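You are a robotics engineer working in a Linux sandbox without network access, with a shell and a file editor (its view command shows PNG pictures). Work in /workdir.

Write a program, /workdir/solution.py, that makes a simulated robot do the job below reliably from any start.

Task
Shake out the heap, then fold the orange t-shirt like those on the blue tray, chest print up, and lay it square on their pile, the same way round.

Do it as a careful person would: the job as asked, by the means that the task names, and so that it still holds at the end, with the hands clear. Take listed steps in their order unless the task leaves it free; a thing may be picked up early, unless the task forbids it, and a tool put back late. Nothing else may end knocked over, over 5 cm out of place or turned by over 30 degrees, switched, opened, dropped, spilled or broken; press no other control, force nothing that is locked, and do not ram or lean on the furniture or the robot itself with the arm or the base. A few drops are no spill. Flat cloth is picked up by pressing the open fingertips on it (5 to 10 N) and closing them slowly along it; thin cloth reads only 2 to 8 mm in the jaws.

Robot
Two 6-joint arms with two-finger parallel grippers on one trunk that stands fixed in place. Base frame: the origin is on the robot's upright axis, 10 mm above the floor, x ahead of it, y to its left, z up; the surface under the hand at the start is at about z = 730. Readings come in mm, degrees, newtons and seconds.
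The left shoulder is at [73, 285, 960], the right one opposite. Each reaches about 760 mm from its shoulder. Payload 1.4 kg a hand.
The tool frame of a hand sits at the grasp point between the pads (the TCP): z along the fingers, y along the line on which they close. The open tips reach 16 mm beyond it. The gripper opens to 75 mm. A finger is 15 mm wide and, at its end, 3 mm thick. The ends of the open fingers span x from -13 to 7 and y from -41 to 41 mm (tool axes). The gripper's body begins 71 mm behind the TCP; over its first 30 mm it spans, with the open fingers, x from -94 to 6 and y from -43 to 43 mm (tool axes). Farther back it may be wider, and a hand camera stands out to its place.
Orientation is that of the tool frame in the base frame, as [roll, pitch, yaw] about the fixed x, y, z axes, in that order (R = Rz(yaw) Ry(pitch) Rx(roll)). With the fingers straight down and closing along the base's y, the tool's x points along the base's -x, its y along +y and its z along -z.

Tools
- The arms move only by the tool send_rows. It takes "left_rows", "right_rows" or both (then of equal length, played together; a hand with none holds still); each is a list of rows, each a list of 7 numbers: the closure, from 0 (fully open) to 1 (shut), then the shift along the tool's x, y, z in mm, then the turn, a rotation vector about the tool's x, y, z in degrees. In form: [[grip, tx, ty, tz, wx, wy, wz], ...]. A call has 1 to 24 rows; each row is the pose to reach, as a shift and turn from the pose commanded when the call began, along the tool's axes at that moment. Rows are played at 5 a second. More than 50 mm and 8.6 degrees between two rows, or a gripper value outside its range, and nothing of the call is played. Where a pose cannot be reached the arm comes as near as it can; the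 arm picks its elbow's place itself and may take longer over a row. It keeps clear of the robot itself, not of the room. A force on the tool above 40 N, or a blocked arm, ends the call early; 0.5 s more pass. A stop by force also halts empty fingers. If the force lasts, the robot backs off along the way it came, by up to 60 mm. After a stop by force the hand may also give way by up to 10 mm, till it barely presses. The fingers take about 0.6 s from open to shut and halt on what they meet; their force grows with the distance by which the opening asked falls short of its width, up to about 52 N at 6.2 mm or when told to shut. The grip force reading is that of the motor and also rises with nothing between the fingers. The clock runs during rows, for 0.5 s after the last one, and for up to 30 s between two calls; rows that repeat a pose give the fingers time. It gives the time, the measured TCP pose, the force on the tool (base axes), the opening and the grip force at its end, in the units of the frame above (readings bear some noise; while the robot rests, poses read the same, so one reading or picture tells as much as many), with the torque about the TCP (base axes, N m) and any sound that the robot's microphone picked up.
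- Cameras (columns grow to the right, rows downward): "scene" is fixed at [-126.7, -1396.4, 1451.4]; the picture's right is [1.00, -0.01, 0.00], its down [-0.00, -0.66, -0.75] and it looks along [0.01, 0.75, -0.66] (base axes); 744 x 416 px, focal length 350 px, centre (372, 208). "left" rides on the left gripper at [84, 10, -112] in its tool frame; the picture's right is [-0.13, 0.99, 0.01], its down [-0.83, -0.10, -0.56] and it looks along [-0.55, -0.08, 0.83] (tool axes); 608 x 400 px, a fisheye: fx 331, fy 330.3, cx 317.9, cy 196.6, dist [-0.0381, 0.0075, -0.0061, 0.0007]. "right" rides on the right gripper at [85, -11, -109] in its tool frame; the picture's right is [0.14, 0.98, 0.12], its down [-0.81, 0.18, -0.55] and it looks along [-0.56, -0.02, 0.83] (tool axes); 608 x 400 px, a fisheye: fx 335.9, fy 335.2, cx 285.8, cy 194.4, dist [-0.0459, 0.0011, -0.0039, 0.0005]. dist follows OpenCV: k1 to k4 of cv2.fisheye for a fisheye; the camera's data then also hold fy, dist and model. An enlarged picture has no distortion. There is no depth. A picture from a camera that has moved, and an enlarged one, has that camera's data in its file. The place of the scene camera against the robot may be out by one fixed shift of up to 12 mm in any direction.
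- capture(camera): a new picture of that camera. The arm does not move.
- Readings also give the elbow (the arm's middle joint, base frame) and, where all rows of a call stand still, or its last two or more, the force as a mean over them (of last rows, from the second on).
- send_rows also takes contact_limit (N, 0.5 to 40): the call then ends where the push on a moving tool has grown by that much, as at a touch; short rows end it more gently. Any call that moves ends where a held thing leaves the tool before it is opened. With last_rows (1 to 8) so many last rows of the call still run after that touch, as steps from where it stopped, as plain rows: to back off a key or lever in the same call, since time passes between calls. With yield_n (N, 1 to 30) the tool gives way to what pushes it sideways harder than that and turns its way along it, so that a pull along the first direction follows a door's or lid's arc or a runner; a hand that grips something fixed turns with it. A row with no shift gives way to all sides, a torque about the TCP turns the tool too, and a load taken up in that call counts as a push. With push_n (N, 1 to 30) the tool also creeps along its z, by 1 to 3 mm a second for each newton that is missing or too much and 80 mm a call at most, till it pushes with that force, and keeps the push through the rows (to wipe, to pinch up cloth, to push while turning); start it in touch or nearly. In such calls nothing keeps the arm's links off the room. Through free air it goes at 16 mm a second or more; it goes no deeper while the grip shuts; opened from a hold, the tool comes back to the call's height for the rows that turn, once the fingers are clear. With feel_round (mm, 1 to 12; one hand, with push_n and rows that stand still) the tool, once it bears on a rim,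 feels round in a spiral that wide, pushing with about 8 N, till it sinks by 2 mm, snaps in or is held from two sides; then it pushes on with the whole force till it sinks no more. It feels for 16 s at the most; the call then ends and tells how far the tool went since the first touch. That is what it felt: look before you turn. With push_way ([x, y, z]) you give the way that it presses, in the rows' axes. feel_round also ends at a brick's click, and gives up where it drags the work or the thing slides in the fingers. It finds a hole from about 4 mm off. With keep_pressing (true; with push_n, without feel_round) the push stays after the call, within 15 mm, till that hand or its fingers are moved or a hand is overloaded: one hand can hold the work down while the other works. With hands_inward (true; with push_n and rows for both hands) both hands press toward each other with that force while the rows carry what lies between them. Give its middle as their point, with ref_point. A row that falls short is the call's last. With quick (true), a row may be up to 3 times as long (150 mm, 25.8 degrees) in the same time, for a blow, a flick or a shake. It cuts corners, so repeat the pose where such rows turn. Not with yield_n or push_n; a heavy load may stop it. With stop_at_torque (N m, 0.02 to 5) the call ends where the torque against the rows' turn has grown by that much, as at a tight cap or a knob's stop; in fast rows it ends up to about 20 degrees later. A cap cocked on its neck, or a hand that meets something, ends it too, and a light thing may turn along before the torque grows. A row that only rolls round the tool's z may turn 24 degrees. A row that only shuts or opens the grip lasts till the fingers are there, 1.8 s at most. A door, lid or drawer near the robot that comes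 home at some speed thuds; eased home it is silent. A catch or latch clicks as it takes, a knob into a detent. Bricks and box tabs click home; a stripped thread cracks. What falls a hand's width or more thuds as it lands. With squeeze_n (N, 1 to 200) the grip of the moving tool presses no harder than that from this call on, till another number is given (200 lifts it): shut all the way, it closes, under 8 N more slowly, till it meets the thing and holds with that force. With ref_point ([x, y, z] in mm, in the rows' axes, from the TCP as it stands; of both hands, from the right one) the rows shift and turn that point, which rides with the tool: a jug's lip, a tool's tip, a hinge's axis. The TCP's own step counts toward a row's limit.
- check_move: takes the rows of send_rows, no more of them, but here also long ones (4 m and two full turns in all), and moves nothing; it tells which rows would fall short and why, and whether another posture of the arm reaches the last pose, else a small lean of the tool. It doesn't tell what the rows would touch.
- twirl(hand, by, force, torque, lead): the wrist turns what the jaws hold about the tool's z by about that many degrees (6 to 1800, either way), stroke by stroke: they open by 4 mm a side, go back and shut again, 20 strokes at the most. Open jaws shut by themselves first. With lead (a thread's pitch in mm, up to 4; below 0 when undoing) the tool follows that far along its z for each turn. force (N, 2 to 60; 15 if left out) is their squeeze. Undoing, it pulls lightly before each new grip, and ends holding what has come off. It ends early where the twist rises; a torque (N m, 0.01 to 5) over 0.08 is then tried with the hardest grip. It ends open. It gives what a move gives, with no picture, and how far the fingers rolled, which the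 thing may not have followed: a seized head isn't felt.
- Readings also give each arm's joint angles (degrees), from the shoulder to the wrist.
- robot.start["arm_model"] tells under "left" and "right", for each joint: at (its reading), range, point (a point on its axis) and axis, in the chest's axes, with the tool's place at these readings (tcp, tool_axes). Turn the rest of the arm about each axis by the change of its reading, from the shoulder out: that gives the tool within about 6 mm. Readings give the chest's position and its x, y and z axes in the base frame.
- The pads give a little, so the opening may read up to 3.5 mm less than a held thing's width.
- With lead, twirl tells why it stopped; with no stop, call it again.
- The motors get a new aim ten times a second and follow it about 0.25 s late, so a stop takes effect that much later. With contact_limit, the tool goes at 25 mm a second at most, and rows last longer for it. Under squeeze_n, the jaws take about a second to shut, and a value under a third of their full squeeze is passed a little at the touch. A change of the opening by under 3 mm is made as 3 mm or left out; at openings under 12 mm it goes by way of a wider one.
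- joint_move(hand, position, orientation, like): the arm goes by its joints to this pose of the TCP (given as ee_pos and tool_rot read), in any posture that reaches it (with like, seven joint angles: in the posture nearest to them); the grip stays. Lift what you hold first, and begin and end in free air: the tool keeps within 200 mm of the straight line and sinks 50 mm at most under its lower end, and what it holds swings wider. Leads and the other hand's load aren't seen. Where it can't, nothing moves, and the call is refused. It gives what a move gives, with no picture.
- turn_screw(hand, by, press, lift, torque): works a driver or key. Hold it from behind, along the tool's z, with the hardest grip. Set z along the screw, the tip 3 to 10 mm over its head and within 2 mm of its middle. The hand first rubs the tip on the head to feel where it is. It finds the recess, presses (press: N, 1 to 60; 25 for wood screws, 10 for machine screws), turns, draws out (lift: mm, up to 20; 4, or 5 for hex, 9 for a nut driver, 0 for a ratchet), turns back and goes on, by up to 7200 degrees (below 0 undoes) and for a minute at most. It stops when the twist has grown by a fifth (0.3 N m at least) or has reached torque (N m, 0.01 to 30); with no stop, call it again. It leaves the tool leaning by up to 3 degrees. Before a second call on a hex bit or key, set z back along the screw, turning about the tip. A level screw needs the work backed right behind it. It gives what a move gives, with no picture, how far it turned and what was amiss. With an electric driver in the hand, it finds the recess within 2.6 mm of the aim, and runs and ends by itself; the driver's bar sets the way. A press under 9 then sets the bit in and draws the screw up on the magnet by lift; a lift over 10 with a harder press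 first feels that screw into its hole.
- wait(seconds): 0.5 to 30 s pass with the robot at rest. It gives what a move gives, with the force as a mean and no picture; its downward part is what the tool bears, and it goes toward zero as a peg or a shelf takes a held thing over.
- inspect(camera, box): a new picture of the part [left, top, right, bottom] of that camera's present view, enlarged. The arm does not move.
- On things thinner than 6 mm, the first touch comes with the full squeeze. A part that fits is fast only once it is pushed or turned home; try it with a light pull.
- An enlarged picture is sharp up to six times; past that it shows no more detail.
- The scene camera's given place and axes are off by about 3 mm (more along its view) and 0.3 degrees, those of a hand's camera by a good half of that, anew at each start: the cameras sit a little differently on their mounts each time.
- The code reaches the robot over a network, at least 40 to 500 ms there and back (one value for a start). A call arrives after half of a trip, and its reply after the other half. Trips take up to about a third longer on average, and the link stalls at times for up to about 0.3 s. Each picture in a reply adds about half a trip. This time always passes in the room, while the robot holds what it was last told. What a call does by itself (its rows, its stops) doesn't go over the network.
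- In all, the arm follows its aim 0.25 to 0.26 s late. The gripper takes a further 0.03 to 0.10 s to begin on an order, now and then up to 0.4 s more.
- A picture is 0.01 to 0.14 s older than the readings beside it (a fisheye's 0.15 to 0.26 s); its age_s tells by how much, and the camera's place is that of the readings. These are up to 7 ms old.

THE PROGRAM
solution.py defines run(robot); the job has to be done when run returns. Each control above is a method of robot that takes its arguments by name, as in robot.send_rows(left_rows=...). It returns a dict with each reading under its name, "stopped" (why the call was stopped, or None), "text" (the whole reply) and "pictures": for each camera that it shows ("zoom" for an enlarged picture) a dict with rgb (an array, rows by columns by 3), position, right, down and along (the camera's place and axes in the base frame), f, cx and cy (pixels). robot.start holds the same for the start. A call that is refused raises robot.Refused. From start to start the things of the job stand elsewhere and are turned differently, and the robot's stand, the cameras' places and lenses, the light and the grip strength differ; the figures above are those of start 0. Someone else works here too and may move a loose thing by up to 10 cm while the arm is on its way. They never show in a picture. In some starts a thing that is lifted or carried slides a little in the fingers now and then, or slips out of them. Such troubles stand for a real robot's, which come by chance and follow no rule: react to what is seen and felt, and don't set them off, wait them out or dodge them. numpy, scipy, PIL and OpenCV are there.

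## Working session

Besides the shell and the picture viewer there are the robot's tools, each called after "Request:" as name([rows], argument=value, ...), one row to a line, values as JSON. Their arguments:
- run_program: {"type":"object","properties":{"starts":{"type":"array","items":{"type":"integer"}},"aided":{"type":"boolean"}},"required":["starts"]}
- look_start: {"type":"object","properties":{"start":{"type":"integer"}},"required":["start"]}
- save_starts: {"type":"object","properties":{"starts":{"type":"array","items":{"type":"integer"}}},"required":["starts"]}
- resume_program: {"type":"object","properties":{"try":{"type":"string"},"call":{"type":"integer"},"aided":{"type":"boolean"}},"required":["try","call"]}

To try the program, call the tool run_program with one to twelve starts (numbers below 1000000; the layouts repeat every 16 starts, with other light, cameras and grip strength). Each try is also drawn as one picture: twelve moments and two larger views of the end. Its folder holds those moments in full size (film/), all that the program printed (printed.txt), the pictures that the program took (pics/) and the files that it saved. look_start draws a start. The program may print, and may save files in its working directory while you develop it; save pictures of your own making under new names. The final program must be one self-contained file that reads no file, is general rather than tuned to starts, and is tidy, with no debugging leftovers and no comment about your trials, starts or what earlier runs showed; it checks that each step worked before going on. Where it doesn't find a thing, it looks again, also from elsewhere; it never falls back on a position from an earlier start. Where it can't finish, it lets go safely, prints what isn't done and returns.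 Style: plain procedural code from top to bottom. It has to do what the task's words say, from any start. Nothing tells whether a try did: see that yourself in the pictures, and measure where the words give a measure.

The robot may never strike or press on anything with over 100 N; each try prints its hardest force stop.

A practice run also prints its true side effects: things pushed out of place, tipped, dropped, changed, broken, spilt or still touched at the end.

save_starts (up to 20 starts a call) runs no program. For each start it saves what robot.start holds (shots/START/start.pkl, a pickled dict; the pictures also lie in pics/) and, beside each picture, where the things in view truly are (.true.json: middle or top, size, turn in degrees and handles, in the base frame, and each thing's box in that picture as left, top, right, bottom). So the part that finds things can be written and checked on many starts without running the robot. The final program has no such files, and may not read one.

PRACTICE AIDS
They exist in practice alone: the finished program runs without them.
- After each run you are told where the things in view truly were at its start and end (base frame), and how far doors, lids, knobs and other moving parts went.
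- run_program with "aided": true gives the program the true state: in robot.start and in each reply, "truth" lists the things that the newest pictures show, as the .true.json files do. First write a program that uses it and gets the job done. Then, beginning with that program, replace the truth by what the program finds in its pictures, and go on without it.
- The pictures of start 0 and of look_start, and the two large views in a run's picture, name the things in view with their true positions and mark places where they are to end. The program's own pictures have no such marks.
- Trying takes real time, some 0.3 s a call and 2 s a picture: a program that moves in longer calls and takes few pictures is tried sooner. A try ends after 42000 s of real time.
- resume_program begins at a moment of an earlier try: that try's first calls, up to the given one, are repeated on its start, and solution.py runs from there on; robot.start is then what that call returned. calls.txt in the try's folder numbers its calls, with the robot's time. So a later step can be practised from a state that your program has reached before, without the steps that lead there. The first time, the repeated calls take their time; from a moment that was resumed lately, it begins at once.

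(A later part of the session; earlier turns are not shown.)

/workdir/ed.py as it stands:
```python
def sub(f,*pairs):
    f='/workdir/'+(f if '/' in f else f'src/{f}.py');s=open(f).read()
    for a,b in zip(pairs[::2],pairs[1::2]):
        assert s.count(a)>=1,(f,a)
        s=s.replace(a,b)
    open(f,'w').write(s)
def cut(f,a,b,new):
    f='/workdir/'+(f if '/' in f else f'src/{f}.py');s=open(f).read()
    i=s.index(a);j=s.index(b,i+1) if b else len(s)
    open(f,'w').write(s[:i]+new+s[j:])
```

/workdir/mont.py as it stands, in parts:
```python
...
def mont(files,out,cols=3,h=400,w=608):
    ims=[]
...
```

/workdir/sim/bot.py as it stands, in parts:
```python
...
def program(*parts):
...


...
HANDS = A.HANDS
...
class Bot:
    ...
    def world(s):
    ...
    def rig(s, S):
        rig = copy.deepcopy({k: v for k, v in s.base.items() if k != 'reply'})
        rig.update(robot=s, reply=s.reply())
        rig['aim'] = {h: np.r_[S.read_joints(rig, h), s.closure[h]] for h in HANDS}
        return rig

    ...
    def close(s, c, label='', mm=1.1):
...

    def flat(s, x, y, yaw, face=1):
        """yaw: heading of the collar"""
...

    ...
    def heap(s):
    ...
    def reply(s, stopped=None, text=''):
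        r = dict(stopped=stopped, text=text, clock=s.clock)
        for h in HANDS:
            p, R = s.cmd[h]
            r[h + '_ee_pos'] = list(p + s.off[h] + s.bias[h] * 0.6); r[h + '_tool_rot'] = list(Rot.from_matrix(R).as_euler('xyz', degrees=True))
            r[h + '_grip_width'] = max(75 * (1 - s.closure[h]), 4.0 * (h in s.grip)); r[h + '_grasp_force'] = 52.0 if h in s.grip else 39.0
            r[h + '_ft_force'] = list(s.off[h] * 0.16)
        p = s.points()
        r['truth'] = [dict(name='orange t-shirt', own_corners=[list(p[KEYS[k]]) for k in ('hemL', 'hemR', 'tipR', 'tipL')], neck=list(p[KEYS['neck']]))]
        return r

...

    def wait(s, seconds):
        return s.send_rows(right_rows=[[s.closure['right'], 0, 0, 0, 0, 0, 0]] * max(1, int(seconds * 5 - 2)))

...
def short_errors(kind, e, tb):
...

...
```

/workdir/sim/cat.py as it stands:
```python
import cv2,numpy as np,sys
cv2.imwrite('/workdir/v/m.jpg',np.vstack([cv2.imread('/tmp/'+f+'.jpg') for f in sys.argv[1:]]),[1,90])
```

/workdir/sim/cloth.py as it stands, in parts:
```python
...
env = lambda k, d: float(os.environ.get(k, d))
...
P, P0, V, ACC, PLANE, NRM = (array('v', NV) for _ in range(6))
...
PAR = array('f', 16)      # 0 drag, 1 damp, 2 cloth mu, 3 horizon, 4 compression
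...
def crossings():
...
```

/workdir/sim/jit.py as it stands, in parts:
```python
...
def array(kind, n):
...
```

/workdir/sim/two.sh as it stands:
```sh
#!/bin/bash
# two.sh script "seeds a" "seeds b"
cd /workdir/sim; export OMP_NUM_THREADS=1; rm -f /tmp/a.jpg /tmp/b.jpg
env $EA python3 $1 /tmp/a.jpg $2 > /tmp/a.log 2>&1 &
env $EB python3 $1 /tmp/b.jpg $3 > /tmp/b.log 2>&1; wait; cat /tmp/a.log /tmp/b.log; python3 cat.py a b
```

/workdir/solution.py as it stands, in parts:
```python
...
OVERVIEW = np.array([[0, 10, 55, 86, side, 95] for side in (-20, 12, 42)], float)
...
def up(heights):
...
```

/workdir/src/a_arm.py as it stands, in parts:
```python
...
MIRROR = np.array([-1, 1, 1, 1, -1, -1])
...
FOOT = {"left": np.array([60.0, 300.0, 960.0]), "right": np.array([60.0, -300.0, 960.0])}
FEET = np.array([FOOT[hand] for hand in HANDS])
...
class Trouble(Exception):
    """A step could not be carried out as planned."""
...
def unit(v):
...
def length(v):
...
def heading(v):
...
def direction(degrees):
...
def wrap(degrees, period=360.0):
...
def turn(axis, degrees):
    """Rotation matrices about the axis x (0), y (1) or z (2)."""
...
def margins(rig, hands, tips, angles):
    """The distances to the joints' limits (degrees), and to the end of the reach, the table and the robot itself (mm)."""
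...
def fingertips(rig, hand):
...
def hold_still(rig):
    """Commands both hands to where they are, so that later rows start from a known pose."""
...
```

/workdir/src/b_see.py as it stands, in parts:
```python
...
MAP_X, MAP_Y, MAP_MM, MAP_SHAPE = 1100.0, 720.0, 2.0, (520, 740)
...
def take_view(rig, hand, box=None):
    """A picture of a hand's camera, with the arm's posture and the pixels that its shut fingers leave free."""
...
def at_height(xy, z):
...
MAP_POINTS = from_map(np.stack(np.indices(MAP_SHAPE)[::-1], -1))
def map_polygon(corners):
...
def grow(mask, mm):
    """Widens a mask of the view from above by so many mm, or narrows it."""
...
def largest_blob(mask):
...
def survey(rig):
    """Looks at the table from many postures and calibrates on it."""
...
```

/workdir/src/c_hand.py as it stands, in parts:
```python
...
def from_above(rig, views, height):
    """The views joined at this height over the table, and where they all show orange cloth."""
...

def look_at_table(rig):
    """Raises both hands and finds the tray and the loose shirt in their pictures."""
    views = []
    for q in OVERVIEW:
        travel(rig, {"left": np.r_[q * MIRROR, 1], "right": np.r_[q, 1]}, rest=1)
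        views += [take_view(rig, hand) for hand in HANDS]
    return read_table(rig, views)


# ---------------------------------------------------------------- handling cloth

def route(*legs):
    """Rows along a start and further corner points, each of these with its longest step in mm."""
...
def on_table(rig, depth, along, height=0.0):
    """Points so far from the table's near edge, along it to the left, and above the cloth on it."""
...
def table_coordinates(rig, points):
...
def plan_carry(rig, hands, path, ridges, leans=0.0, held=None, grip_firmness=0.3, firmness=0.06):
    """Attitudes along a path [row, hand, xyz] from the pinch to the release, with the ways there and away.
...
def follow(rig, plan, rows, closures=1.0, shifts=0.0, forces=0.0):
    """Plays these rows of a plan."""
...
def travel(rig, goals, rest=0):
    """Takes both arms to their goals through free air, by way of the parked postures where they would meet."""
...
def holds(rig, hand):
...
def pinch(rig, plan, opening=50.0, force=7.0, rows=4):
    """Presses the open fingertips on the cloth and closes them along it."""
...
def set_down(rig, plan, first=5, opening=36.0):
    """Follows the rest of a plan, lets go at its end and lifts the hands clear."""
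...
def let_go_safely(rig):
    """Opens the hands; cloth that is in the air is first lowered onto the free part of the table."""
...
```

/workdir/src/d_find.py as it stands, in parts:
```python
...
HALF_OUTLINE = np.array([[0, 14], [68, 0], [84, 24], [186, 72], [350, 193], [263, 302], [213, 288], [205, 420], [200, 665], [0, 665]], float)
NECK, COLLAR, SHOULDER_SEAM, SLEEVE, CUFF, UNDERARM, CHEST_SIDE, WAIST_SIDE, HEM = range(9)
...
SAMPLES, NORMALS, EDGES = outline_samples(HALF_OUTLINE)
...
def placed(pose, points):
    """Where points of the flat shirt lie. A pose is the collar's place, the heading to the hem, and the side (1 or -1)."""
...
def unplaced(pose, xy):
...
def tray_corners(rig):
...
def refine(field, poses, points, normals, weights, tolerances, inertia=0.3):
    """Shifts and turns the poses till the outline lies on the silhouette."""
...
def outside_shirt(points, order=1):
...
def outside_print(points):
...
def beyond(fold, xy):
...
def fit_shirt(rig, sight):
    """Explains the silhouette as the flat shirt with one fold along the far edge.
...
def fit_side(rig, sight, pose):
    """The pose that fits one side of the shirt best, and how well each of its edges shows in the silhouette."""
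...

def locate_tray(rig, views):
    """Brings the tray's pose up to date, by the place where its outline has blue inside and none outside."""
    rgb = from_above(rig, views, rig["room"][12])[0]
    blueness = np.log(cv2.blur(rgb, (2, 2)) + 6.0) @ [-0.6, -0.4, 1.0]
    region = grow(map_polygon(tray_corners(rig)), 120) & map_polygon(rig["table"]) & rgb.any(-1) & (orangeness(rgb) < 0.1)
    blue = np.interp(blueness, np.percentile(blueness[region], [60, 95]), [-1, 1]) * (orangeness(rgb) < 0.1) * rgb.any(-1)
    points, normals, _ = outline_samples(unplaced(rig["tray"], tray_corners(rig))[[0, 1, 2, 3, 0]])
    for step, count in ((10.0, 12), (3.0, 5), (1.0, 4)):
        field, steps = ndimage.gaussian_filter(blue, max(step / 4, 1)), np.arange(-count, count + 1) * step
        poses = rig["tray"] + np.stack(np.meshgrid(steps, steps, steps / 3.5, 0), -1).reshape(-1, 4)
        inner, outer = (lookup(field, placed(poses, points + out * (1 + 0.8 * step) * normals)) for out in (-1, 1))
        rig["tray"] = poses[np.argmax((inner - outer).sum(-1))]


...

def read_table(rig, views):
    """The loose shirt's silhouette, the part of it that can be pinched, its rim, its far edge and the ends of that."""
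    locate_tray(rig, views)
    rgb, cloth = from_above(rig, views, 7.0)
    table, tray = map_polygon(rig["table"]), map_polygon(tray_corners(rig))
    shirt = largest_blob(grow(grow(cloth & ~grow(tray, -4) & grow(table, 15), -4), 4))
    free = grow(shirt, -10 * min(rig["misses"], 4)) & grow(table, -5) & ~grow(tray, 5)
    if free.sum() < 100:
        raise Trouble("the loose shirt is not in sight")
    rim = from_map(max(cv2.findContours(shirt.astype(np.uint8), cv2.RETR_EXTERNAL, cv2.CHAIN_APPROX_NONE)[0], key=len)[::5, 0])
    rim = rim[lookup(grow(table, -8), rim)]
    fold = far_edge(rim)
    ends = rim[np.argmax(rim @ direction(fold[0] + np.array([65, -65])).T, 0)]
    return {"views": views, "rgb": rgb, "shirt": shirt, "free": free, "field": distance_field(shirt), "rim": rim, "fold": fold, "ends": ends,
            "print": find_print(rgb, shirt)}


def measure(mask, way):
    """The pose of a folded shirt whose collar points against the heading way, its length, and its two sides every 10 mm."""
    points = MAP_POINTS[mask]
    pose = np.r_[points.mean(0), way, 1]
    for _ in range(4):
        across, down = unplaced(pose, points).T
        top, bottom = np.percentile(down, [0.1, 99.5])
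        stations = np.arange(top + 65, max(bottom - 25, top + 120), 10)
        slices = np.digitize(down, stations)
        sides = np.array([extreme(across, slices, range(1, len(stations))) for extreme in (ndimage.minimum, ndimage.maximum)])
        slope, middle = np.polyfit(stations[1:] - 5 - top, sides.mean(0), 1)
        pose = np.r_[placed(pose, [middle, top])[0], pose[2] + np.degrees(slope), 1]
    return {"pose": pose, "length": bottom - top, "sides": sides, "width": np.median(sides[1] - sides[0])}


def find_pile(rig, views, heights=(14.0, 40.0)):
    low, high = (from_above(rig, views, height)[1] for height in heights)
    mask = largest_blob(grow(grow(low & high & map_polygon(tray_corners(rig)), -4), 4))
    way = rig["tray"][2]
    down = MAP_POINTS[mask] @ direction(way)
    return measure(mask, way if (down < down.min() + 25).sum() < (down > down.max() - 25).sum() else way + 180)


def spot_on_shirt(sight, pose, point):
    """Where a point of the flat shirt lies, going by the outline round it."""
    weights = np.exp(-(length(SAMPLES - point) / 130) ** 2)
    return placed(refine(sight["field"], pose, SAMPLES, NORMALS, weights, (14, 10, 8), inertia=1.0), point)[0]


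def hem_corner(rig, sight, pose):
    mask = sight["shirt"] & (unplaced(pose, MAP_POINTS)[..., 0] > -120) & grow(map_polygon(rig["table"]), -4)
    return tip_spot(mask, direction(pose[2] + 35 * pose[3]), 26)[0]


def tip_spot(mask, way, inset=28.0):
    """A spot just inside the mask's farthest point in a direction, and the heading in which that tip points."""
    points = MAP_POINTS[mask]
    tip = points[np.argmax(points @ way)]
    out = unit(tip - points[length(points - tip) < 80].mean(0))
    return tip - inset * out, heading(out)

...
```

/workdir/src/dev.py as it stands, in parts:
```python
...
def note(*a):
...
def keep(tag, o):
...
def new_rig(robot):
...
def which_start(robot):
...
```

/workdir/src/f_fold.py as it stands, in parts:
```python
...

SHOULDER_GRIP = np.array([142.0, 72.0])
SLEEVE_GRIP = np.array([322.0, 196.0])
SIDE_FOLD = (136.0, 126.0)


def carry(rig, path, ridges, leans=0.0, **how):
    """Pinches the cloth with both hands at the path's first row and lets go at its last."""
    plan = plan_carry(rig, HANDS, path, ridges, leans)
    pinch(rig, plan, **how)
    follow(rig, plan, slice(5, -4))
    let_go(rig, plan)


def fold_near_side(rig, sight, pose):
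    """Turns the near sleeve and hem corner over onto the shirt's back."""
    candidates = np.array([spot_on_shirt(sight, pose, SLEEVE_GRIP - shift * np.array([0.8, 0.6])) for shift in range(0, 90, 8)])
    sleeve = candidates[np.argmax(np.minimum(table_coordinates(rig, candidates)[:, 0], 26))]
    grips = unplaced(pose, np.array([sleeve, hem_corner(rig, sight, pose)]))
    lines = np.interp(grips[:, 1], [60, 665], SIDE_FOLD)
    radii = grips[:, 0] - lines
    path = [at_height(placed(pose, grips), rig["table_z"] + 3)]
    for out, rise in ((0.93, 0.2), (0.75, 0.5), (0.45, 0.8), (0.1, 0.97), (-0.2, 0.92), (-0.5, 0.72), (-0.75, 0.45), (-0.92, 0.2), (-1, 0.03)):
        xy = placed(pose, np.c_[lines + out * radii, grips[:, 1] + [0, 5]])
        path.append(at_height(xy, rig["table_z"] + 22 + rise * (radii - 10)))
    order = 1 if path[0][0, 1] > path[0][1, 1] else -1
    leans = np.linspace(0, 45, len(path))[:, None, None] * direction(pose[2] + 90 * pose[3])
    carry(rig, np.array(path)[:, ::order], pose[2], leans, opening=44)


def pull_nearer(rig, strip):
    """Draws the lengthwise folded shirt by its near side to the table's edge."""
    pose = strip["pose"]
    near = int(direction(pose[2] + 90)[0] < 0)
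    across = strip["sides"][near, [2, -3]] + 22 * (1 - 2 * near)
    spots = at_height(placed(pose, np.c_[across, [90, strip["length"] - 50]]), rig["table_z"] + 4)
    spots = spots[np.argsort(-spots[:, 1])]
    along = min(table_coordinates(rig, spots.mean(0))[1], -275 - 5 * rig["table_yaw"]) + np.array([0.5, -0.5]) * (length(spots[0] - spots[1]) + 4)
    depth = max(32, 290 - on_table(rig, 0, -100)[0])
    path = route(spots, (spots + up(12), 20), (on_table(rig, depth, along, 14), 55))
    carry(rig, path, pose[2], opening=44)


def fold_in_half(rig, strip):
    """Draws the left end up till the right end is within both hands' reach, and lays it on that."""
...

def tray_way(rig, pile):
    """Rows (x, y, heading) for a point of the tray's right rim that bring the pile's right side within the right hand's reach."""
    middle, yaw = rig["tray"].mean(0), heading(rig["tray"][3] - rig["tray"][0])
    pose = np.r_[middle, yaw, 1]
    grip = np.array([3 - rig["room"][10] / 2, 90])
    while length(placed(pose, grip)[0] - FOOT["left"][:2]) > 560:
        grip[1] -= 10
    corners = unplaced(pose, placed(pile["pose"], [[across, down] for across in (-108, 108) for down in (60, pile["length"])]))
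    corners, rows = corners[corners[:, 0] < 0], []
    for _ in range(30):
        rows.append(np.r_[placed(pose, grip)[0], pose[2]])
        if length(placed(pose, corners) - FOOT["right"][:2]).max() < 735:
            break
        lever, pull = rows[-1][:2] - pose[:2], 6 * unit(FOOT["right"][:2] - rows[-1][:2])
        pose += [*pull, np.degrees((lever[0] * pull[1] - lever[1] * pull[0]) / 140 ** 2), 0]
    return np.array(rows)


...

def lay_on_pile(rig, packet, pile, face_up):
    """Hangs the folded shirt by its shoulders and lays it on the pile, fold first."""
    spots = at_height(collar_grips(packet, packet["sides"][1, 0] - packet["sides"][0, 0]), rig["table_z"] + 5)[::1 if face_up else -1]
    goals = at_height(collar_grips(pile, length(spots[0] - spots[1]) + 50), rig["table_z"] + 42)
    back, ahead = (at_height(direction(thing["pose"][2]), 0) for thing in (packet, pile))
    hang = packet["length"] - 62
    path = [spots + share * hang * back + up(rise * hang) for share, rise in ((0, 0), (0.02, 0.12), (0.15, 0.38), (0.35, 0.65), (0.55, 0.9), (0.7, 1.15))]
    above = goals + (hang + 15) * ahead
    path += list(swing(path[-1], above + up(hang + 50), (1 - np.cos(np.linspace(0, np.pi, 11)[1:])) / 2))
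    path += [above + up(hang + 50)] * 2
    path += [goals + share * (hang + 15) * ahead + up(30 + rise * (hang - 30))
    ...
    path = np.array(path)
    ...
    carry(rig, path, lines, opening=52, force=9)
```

View /workdir/v/m.jpg

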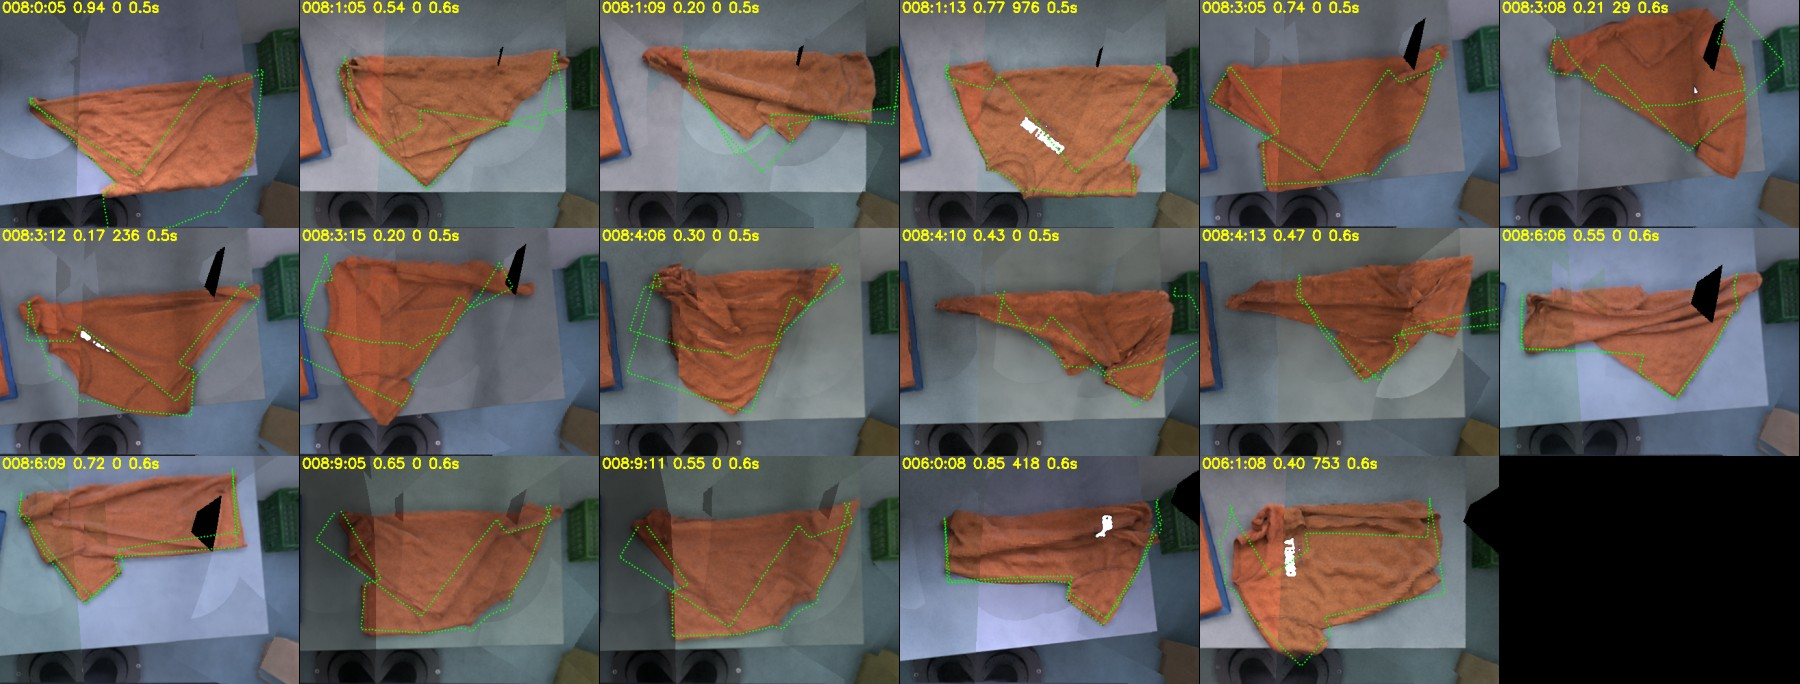

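```bash
cd /workdir && python3 - <<'E'
from ed import *
cut('d_find','def measure(',None,'''def measure(mask, way):
    """The pose of a folded shirt whose collar points against the heading way, its size, and its two sides every 10 mm."""
    points = MAP_POINTS[mask]
    pose = np.r_[points.mean(0), way, 1]
    for _ in range(4):
        across, down = unplaced(pose, points).T
        top, bottom = np.percentile(down, [0.05, 99.5])
        stations = np.arange(top + 65, max(bottom - 25, top + 120), 10)
        slices = np.digitize(down, stations)
        sides = np.array([extreme(across, slices, range(1, len(stations))) for extreme in (ndimage.minimum, ndimage.maximum)])
        slope, middle = np.polyfit(stations[1:] - 5 - top, sides.mean(0), 1)
        pose = np.r_[placed(pose, [middle, top])[0], pose[2] + np.degrees(slope), 1]
    width = np.median(sides[1] - sides[0])
    return {"pose": pose, "length": bottom - top, "width": width, "sides": sides, "fill": len(points) * MAP_MM ** 2 / (bottom - top - 20) / max(width, 1)}


def find_pile(rig, views, heights=(20.0, 42.0)):
    """The pile's size and pose; its collar is at the end that is less square."""
    low, high = (from_above(rig, views, height)[1] for height in heights)
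    mask = largest_blob(grow(grow(low & high & map_polygon(tray_corners(rig)), -4), 4))
    if mask.sum() < 5000:
        raise Trouble("the pile on the tray is not in sight")
    way = rig["tray"][2]
    down = MAP_POINTS[mask] @ direction(way)
    return measure(mask, way if (down < down.min() + 25).sum() < (down > down.max() - 25).sum() else way + 180)


def spot_on_shirt(sight, pose, point):
    """Where a point of the flat shirt lies, going by the outline round it."""
    weights = np.exp(-(length(SAMPLES - point) / 130) ** 2)
    return placed(refine(sight["field"], pose, SAMPLES, NORMALS, weights, (20, 14, 10, 8), inertia=1.0), point)[0]


def shows_print(sight, pose):
    return (outside_print(unplaced(pose, sight["print"])) < 25).sum() > max(120, 0.6 * len(sight["print"]))


def tip_spot(rig, sight, score, inset=27.0):
    """A spot just inside the cloth's point of highest score, and the heading in which that tip points."""
    points = MAP_POINTS[sight["free"]]
    tip = points[np.argmax(score[sight["free"]])]
    out = unit(tip - points[length(points - tip) < 80].mean(0))
    depth, along = np.maximum(table_coordinates(rig, tip - inset * out), [20, rig["room"][2] + 20])
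    return np.r_[on_table(rig, depth, along)[:2], heading(out)]


def end_spot(rig, sight, way):
    return tip_spot(rig, sight, MAP_POINTS @ direction(way))


def pointedness(sight):
    """A score that is highest at narrow tips within the right hand's reach."""
    return -ndimage.gaussian_filter(sight["shirt"] * 1.0, 20) - np.maximum(length(MAP_POINTS - FOOT["right"][:2]) - 610, 0) / 50


def side_grips(rig, sight, halves, targets):
    """Two spots that can be pinched without catching cloth from elsewhere, as near as may be to the targets on one side of the shirt.
    Returns how far off they are, the spots, their places on the flat shirt, and the pose of that side."""
    spots = MAP_POINTS[sight["free"] & grow(sight["shirt"], -16) & grow(map_polygon(rig["table"]), -18)]
    if not len(spots):
        raise Trouble("no cloth lies free to be pinched")
    too_far = 3 * np.maximum(length(spots - FEET[:, None, :2]) - 650, 0)
    choices = []
    for side, order in itertools.product((1, -1), (1, -1)):
        poses = halves * [1, 1, 1, side]
        layers = unplaced(poses, spots)
        outside = outside_shirt(layers)
        caught = outside <= np.maximum(outside.min(0), 42)
        costs = np.array([(caught * length((layers - target) * [1, 1.4])).max(0) for target in targets]) + too_far[::order]
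        best = np.argmin(costs, 1)
        half = np.argmin(outside[:, best], 0)
        crossing = 2 * max(order * np.diff(spots[best, 1])[0], 0)
        choices.append((costs.min(1).sum() + crossing, spots[best], layers[half, best], poses[half[0]]))
    return min(choices, key=lambda choice: choice[0])
''')
E
cat > src/e_unfold.py <<'E'


# ---------------------------------------------------------------- shaking out

# A shoulder and the hem's corner below it, on the flat shirt.
SIDE_GRIPS = np.array([[182.0, 92.0], [182.0, 647.0]])
# The hands' way with the hanging shirt: share of the distance from the table's near edge, and height.
SHAKE = ((1, 580), (1, 480), (1, 600), (0.9, 480), (0.7, 590), (0.45, 575), (0.2, 560), (0.05, 545), (0, 520))
BRING = ((1, 580), (0.85, 580), (0.55, 575), (0.25, 560), (0.05, 545), (0, 520))
LAY = ((0, 480), (0, 425), (0, 360), (0, 290), (0.03, 220), (0.12, 160), (0.26, 110), (0.42, 70), (0.58, 45), (0.74, 30), (0.88, 28),
       (0.97, 28), (1, 26))


def left_end(rig):
    """How far to the left the shirt may lie."""
    return min(table_coordinates(rig, tray_corners(rig))[:, 1].min() - 25, 200)


def shake_with_one_hand(rig, spot):
    """Lifts the shirt clear of the table by one spot, shakes it and lays it down lengthwise."""
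    spot = at_height(spot, rig["table_z"] + 3)[None]
    top = 1570 - rig["table_z"]
    first, last = np.array([[75.0, -550]]), np.array([[360.0, min(left_end(rig), 120) - 20]])
    while length(on_table(rig, *last[0]) - FOOT["right"]) > 735:
        last -= [8, 3]
    high, low = (on_table(rig, 150, [-450], height) for height in (top, top - 125))
    above, touching, down = (on_table(rig, *(first + share * (last - first)).T, height) for share, height in ((0, top - 110), (0.2, 590), (1, 25)))
    path = route(spot, (spot + up(60), 70), (at_height(0.6 * spot + 0.4 * high, spot[:, 2] + 330), 130), (low - up(100), 130), (high, 80),
                 (low, 130), (high, 130), (low, 130), (high, 130), (above, 65), (touching, 70), (down, 110))
    ridges = heading(path - FOOT["right"]) - np.interp(path[..., 2], [1000, 1500], [0, 80])
    plan = plan_carry(rig, ["right"], path, ridges, grip_firmness=0.06)
    pinch(rig, plan)
    set_down(rig, plan)


def abreast(rig, depth, height, span, shift):
    """Places for the left and the right hand, side by side over the free part of the table."""
    return on_table(rig, depth, (rig["room"][2] + left_end(rig)) / 2 + shift + np.array([span, -span]) / 2, height)


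def swing(start, goal, shares):
    """Rows for two hands that turn the line between them rather than shorten it."""
    shares = np.asarray(shares)[:, None]
    a, b = start[0] - start[1], goal[0] - goal[1]
    spans = length(a[:2]) + shares * (length(b[:2]) - length(a[:2]))
    lines = np.c_[direction(heading(a) + shares[:, 0] * wrap(heading(b) - heading(a))) * spans, a[2] + shares * (b[2] - a[2])]
    middles = start.mean(0) + shares * (goal.mean(0) - start.mean(0))
    return np.stack([middles + lines / 2, middles - lines / 2], 1)


def lift_and_stretch(rig, spots, ridges, expected, raised, shift):
    """Lifts the shirt by two spots and parts the hands till it is taut; returns their attitudes and the distance that keeps it so."""
    spots = at_height(spots, rig["table_z"] + 3)
    span = min(length(spots[0] - spots[1]), 720)
    path = swing(spots, abreast(rig, 100, 0, span, shift), [0, 0, 0.1, 0.25, 0.45, 0.65, 0.85, 1])
    path = path + np.array([0, 0.1, 0.27, 0.45, 0.63, 0.8, 0.92, 1])[:, None, None] * at_height(np.zeros((2, 2)), 580 + raised)
    lines = np.unwrap(heading(path[:, 0] - path[:, 1]), period=360)[[*range(8), 7], None]
    span = np.clip(expected + 65, span + 65, span + 140)
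    path = np.vstack([path, [abreast(rig, 100, 580 + raised, span, shift)]])
    plan = plan_carry(rig, HANDS, path, lines + wrap(ridges - lines[0], 180) * np.linspace(1, 0, len(path))[:, None], grip_firmness=0.1)
    pinch(rig, plan)
    while True:
        follow(rig, plan, slice(5, -4))
        reached = length((fingertips(rig, "left") - fingertips(rig, "right"))[:2])
        if span - reached > 28 or span > 830:
            return plan["angles"][-5], reached - 0.3 * (span - reached)
        span += 90
        path = np.array([abreast(rig, 100, 580 + raised, span - less, shift) for less in (90, 0)])
        plan = plan_carry(rig, HANDS, path, lines[-1], held=plan["angles"][-5])


def shake_with_both_hands(rig, spots, ridges, expected=700.0, hem=(0, 0), reach=668.0, way=SHAKE, back=0):
    """Shakes the shirt out by two spots, lowers it past the table's near edge and draws it up over that, away from the robot.
    A hand at the hem is held a little higher, so that the collar hangs flat."""
    order = np.argsort(-spots[:, 1])
    spots, ridges, hem = spots[order], np.broadcast_to(ridges, 2)[order], np.array(hem)[order]
    raised, shift = 45.0 * hem, 25.0 * (hem[0] - hem[1])
    held, span = lift_and_stretch(rig, spots, ridges, expected, raised, shift)
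    near, far = np.maximum(200 - abreast(rig, 0, 0, span, shift)[:, 0], -40), np.full(2, 510.0)
    for _ in range(60):
        far -= 4 * (length((abreast(rig, far, 0, span, shift) - FEET)[:, :2]) > reach)
    far = np.minimum(far, far.min() + 50)
    path = [abreast(rig, near + share * (100 - near), height + raised, span, shift) for share, height in way]
    path += [abreast(rig, near + share * (far - near), height + raised * (1 if back else 1 - share), span, shift) for share, height in LAY]
    if back:
        path += [abreast(rig, far - b * raised, 26 + rise * raised, span, shift) for b, rise in ((0.6, 0.7), (1.3, 0.3), (back, -0.1))]
    set_down(rig, plan_carry(rig, HANDS, np.array(path), rig["table_yaw"] + 90, held=held), 4)


FAR_GRIPS, FOLD_BACK = np.array([[11.0, 72.0], [6.0, 642.0]]), 0


def shake_again(rig, sight, state, width):
    """Makes the shake that suits how the shirt lies, and tells how it should lie then:
    in a long "bunch", "spread" from two hands, or on its front with the far side "folded" in."""
    if state in ("spread", "folded"):
        halves, share = fit_shirt(rig, sight)
        off, spots, places, pose = side_grips(rig, sight, halves, SIDE_GRIPS)
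        pose, shown = fit_side(rig, sight, pose)
        note("FIT", round(share, 2), round(off), places.ravel(), pose, (shown * 100).round(), len(sight["print"]), shows_print(sight, pose))
        if off < 45 and shows_print(sight, pose) and lies_flat(shown):
            places = FAR_GRIPS + [width / 2, 0]
            spots = np.array([spot_on_shirt(sight, pose, place) for place in places])
            shake_with_both_hands(rig, spots, pose[2], length(places[1] - places[0]), (0, 1), 725, BRING, FOLD_BACK)
            return "folded"
        if off < 330 and (share > 0.58 or shows_print(sight, pose)):
            shake_with_both_hands(rig, spots, heading(spots[1] - spots[0]), length(places[1] - places[0]), (0, 1), 700)
            return "spread"
        corner = tip_spot(rig, sight, pointedness(sight) - np.interp(beyond(sight["fold"], MAP_POINTS), [-500, -150, -100], [0, 0.25, 1]))
        ends = np.array([end_spot(rig, sight, sight["fold"][0] + angle) for angle in (75, -75)])
        apart = length((ends - corner)[:, :2])
        best = np.argmin(np.abs(apart - 480) + [0, 1000 * (length(corner[:2] - FOOT["left"][:2]) > 655)])
        if apart[best] > 280:
            spots = np.array([corner, ends[best]])
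            shake_with_both_hands(rig, spots, spots[:, 2], apart[best] + 30)
            return "spread"
    way = rig["table_yaw"] + 63
    if state == "bunch":
        spots = np.array([end_spot(rig, sight, way), end_spot(rig, sight, way + 180)])
        if length(spots[0, :2] - spots[1, :2]) > 540 - 30 * rig["bunches"]:
            shake_with_both_hands(rig, spots, spots[:, 2])
            return "spread"
    rig["bunches"] = rig["bunches"] + 1 if state == "bunch" else 0
    shake_with_one_hand(rig, end_spot(rig, sight, way + 180) if state == "bunch" else tip_spot(rig, sight, pointedness(sight)))
    return "bunch"


def lies_flat(shown):
    """Whether the collar, the shoulder and the side show where they should in the silhouette."""
    return shown[[NECK, COLLAR, SHOULDER_SEAM]].mean() > 0.5 and shown[[CHEST_SIDE, WAIST_SIDE]].mean() > 0.6 and shown[[SLEEVE, CUFF, UNDERARM]].mean() > 0.25


def far_fold(sight, pose):
    """How far the folded far side lies from the shirt's middle, at the shoulder and at the hem, and how crooked it is."""
    across, down = unplaced(pose, MAP_POINTS[sight["shirt"]]).T
    stations = np.arange(70, 650, 20)
    edge = -ndimage.minimum(across, np.digitize(down, stations), range(1, len(stations)))
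    line = np.polyfit(stations[1:] - 10, edge, 1)
    return np.polyval(line, [60, 665]), np.abs(edge - np.polyval(line, stations[1:] - 10)).max()
E
python3 - <<'E'
from ed import *
cut('f_fold','SHOULDER_GRIP =','def pull_nearer(','''SLEEVE_GRIP = np.array([322.0, 196.0])
SIDE_FOLD = (5.0, -5.0)


def carry(rig, path, ridges, leans=0.0, **how):
    """Pinches the cloth with both hands at the path's first row and lets go at its last."""
    plan = plan_carry(rig, HANDS, path, ridges, leans)
    pinch(rig, plan, **how)
    set_down(rig, plan)


def fold_near_side(rig, sight, pose, line):
    """Turns the near sleeve and hem corner over onto the shirt's back, about a line so far from its middle at the shoulder and the hem."""
    candidates = np.array([spot_on_shirt(sight, pose, SLEEVE_GRIP - shift * np.array([0.8, 0.6])) for shift in range(0, 90, 8)])
    sleeve = candidates[np.argmax(np.minimum(table_coordinates(rig, candidates)[:, 0], 24))]
    grips = unplaced(pose, np.array([sleeve, spot_on_shirt(sight, pose, SIDE_GRIPS[1])]))
    lines = np.interp(grips[:, 1], [60, 665], line) + SIDE_FOLD
    radii = grips[:, 0] - lines
    path = [at_height(placed(pose, grips), rig["table_z"] + 3)]
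    for out, rise in ((0.93, 0.2), (0.75, 0.5), (0.45, 0.8), (0.1, 0.97), (-0.2, 0.92), (-0.5, 0.72), (-0.75, 0.45), (-0.92, 0.2), (-1, 0.03)):
        xy = placed(pose, np.c_[lines + out * radii, grips[:, 1] + [0, 5]])
        path.append(at_height(xy, rig["table_z"] + 22 + rise * (radii - 10)))
    order = 1 if path[0][0, 1] > path[0][1, 1] else -1
    leans = np.linspace(0, 45, len(path))[:, None, None] * direction(pose[2] + 90 * pose[3])
    carry(rig, np.array(path)[:, ::order], pose[2], leans, opening=44)


def near_side_grips(strip):
    """Spots at the shoulder and at the hem on the near side of the lengthwise folded shirt."""
    near = int(direction(strip["pose"][2] + 90)[0] < 0)
    across = strip["sides"][near, [2, -3]] + 22 * (1 - 2 * near)
    return placed(strip["pose"], np.c_[across, [85, strip["length"] - 40]])


''')
cut('f_fold','''    pose = strip["pose"]
    near = int''','    spots = spots[np.argsort(-spots[:, 1])]','''    spots = at_height(near_side_grips(strip), rig["table_z"] + 4)
''')
sub('f_fold','carry(rig, path, pose[2], opening=44)','carry(rig, path, strip["pose"][2], opening=44)')
cut('f_fold','def tray_way(','def lay_on_pile(','''def rim_spots(rig, tray):
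    """Points on the tray's right rim, from its far end to its near end."""
    return placed(tray, [[2 - rig["room"][10] / 2, ahead] for ahead in range(100, -161, -20)])


def slide_tray(rig, spot, goal):
    """Takes the tray's rim at a spot with the left hand and slides it to the goal."""
    path = at_height(route([spot], ([goal], 16)), rig["table_z"] + 5)
    lever, way = spot - rig["tray"][:2], goal - spot
    turning = np.degrees((lever[0] * way[1] - lever[1] * way[0]) / (160 ** 2 + lever @ lever))
    plan = plan_carry(rig, ["left"], path, rig["tray"][2] + np.linspace(0, turning, len(path))[:, None], grip_firmness=2.0, firmness=2.0)
    plan["angles"][:, :, 1:] = plan["angles"][np.argmax(np.abs(plan["angles"][4:-4, 0, 1])) + 4, :, 1:] * [1, 0]
    pinch(rig, plan, opening=26, force=2, rows=1)
    follow(rig, plan, slice(4, -4), forces=at_height(6 * unit(way), -1))
    set_down(rig, plan, len(path) + 3, 22)


def bring_tray_in_reach(rig):
    """Draws the tray nearer till the right hand reaches the pile's right side; returns the last sight and the pile."""
    for _ in range(4):
        sight = look_at_table(rig)
        pile = find_pile(rig, sight["views"])
        corners = [placed(pile["pose"], [[-108, down], [108, down]]) for down in (62, pile["length"])]
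        lack = length(corners - FOOT["right"][:2]).min(1).max() - 720
        if lack < 5:
            return sight, pile
        if rig["tray_home"] is None:
            rig["tray_home"] = rig["tray"]
        spots = rim_spots(rig, rig["tray"])
        spot = spots[np.argmax(length(spots - FOOT["left"][:2]) < 570)]
        slide_tray(rig, spot, spot + (lack + 12) * unit(FOOT["right"][:2] - spot))
    raise Trouble("the tray could not be drawn within reach")


def put_tray_back(rig):
    """Slides the tray back to where it stood; tells whether it is there."""
    for tries_left in range(5, -1, -1):
        if rig["tray_home"] is None:
            return True
        try:
            look(rig)
            spots, goals = rim_spots(rig, rig["tray"]), rim_spots(rig, rig["tray_home"])
            off = np.abs(rig["tray"] - rig["tray_home"])
            if length(off[:2]) < (15 if tries_left else 40) and off[2] < (6 if tries_left else 20):
                rig["tray_home"] = None
            elif tries_left:
                best = np.argmax(length(goals - spots) * (length(spots - FOOT["left"][:2]) < 570) * (length(goals - FOOT["left"][:2]) < 580))
                slide_tray(rig, spots[best], goals[best])
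        except Trouble as trouble:
            print(trouble)
            let_go_safely(rig)
    return rig["tray_home"] is None


''')
cut('c_hand','def look_at_table(','# ---------------------------------------------------------------- handling','''def look(rig):
    """Raises both hands, takes their pictures of the table, and finds the tray in them."""
    views = []
    for q in OVERVIEW:
        travel(rig, {"left": np.r_[q * MIRROR, 1], "right": np.r_[q, 1]}, rest=1)
        views += [take_view(rig, hand) for hand in HANDS]
    locate_tray(rig, views)
    return views


''')
sub('d_find','def read_table(rig, views):','def look_at_table(rig):','''    locate_tray(rig, views)
    rgb, cloth''','''    views = look(rig)
    rgb, cloth''')
E
cat > src/g_main.py <<'E'


# ---------------------------------------------------------------- the job

def is_neat(shape, size):
    """Whether a folded shirt has this length and width, straight sides and full corners."""
    note("NEAT", shape["pose"], round(shape["length"]), round(shape["width"]), round(shape["fill"], 3), shape["sides"][:, ::4].round().ravel())
    sides = shape["sides"]
    return (abs(shape["length"] - size[0]) < 0.06 * size[0] and abs(shape["width"] - size[1]) < 20 and np.ptp(sides) < size[1] + 26
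            and np.abs(sides - np.median(sides, 1)[:, None]).max() < 14 and shape["fill"] > 0.92)


def next_step(rig, state, way, size):
    """Checks how the last step came out and makes the next one. Returns the state that should follow and the heading from collar to hem."""
    sight = look_at_table(rig)
    if state == "folded":
        pose, shown = fit_side(rig, sight, side_grips(rig, sight, fit_shirt(rig, sight)[0], SIDE_GRIPS)[3])
        far, crooked = far_fold(sight, pose)
        note("FAR", pose, (shown * 100).round(), far, crooked, len(sight["print"]))
        if lies_flat(shown) and len(sight["print"]) < 100 and np.abs(far - size[1] / 2).max() < FAR_TOLERANCE and crooked < 14:
            fold_near_side(rig, sight, pose, size[1] + 0.4 * (far.mean() - size[1] / 2) - far)
            return "strip", pose[2]
    if state == "strip":
        strip = measure(sight["shirt"], way)
        grips = near_side_grips(strip)
        if not is_neat(strip, (HALF_OUTLINE[-1, 1], size[1])):
            shake_with_both_hands(rig, grips, way, length(grips[0] - grips[1]), (0, 1), 700)
            return "spread", None
        if table_coordinates(rig, grips)[:, 0].max() > 100:
            pull_nearer(rig, strip)
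            return "strip", way
        fold_in_half(rig, strip)
        return "packet", way
    if state == "packet":
        if is_neat(measure(sight["shirt"], 90), size):
            sight, pile = bring_tray_in_reach(rig)
            lay_on_pile(rig, measure(sight["shirt"], 90), pile, direction(way)[1] < 0)
            return "laid", pile
    return shake_again(rig, sight, state, size[1]), None


FAR_TOLERANCE = 24


def job(rig, state="heap", way=None):
    pile = find_pile(rig, look(rig))
    size = pile["length"], pile["width"] - 4
    note("PILE", pile["pose"], size)
    for _ in range(STEPS):
        try:
            note("STATE", state, way, rig["tray_home"])
            state, way = next_step(rig, state, way, size)
            rig["misses"] = 0
        except Trouble as trouble:
            note("TROUBLE", trouble)
            rig["misses"] += 1
            if rig["misses"] > 1 or any(holds(rig, hand) and fingertips(rig, hand)[2] > rig["table_z"] + 40 for hand in HANDS):
                state = "heap"
            let_go_safely(rig)
        if state == "laid" or out_of_time():
            break
    look(rig)
    put_tray_back(rig)


STEPS = 16


def run(robot):
    rig = new_rig(robot)
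    if robot.start["clock"] > 1:
        return resume(rig)
    globals().update(VARIANTS.get(which_start(robot), {}))
    hold_still(rig)
    survey(rig)
    keep("rig", rig)
    job(rig)


VARIANTS = {}
E
cat > sim/m1.py <<'E'
import time,sys
from bot import *
from mont import mont
import traceback
S=program('a_arm','b_see','c_hand','d_find','e_unfold','f_fold','g_main')
np.set_printoptions(precision=0,suppress=True,linewidth=250)
for k,v in os.environ.items():
    if k.startswith('S_'):setattr(S,k[2:],eval(v))
S.note=lambda *a:a[0]!='STATE' and print(*[str(x)[-200:] for x in a],flush=True);S.out_of_time=lambda:False
pa=S.plan_attitudes
def spy(rig,hands,path,*a):
    r=pa(rig,hands,path,*a);m=S.margins(rig,hands,path,r[0]);LAST.append((round(r[1]),m.min().round(),np.unravel_index(m.argmin(),m.shape),len(path)));return r
S.plan_attitudes=spy;pc=S.plan_carry;LAST=[]
def spy2(*a,**k):
    LAST.clear()
    try:return pc(*a,**k)
    finally:
        if min(LAST)[1]<1:print('plan',traceback.extract_stack()[-2].name,np.hstack(min(LAST)))
S.plan_carry=spy2
lt=S.look
def look(rig):
    s=lt(rig);c=b.points().mean(0)
    if b.active!=look.t:ims.append(b.close(c,f'{seed} {C.crossings()} {b.active:.0f}',1.9 if np.ptp(b.points(),axis=0).max()>480 else 1.2));C.PAR[6]=9
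    look.t=b.active;np.save(f'data/s{C.NV}_{seed}_{len(ims)-n0}.npy',C.P[:,:3]);return s
S.look=look
st=S.slide_tray
def slide(rig,spot,goal):
    a0=b.active;st(rig,spot,goal);b.active=a0;room=b.base['room'];l,w=spot-room[7:9],goal-spot;a=np.degrees((l[0]*w[1]-l[1]*w[0])/(160**2+l@l));T=S.turn(2,a)[:2,:2]
    room[7:9]=goal+T@(room[7:9]-spot);room[9]+=a;b.pile[:2]=goal+T@(b.pile[:2]-spot);b.pile_yaw+=a;b.world()
S.slide_tray=slide;hd=S.holds;S.holds=lambda rig,h:any(f.name=='slide' for f in traceback.extract_stack()) or hd(rig,h)
ims=[];N=int(C.env('N',11))
if __name__=='__main__':
  for seed in map(int,sys.argv[2:]):
    n0=len(ims);b=Bot(seed);b.heap();rig=b.rig(S);look.t=0;print('SEED',seed)
    try:S.job(rig)
    except Exception:short_errors(*sys.exc_info())
    while len(ims)%N:ims.append(ims[0]*0)
    mont(ims,sys.argv[1],N,1600//N,1800//N)
E
python3 - <<'E'
from ed import *
sub('sim/bot.py',"rig.update(robot=s, reply=s.reply())","rig.update(robot=s, reply=s.reply(), misses=0, bunches=0, tray_home=None, tray=np.r_[rig['room'][7:10], 1])",
"    def wait(s, seconds):","    def joint_move(s, **kw):\n        return s.reply()\n\n    def wait(s, seconds):",
"r[h + '_ft_force'] =","r[h + '_joint angles'] = [0] * 7; r[h + '_ft_force'] =")
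E
cd sim; time S_STEPS=11 ./two.sh m1.py "1 2" "3 4" | cut -c1-220
```

```text
SEED 1
ERR IndexError('too many indices for array: array is 1-dimensional, but 2 were indexed') ['c_hand.py:111', 'a_arm.py:245', 'a_arm.py:226', 'bot.py:171', 'a_arm.py:149']
ERR ValueError('need at least one array to concatenate') ['m1.py:38', 'mont.py:14', 'shape_base.py:292']
SEED 3
ERR IndexError('too many indices for array: array is 1-dimensional, but 2 were indexed') ['c_hand.py:111', 'a_arm.py:245', 'a_arm.py:226', 'bot.py:171', 'a_arm.py:149']
ERR ValueError('need at least one array to concatenate') ['m1.py:38', 'mont.py:14', 'shape_base.py:292'][ WARN:0@0.007] global loadsave.cpp:275 findDecoder imread_('/tmp/a.jpg'): can't open/read file: check file path/integrity
[ WARN:0@0.007] global loadsave.cpp:275 findDecoder imread_('/tmp/b.jpg'): can't open/read file: check file path/integrity
Traceback (most recent call last):
  File "/workdir/sim/cat.py", line 2, in <module>
    cv2.imwrite('/workdir/v/m.jpg',np.vstack([cv2.imread('/tmp/'+f+'.jpg') for f in sys.argv[1:]]),[1,90])
    ~~~~~~~~~~~^^^^^^^^^^^^^^^^^^^^^^^^^^^^^^^^^^^^^^^^^^^^^^^^^^^^^^^^^^^^^^^^^^^^^^^^^^^^^^^^^^^^^^^^^^^
cv2.error: OpenCV(4.12.0) :-1: error: (-5:Bad argument) in function 'imwrite'
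> Overload resolution failed:
>  - img data type = object is not supported
>  - Expected Ptr<cv::UMat> for argument 'img'


real	0m1.292s
user	0m1.778s
sys	0m0.249s
```

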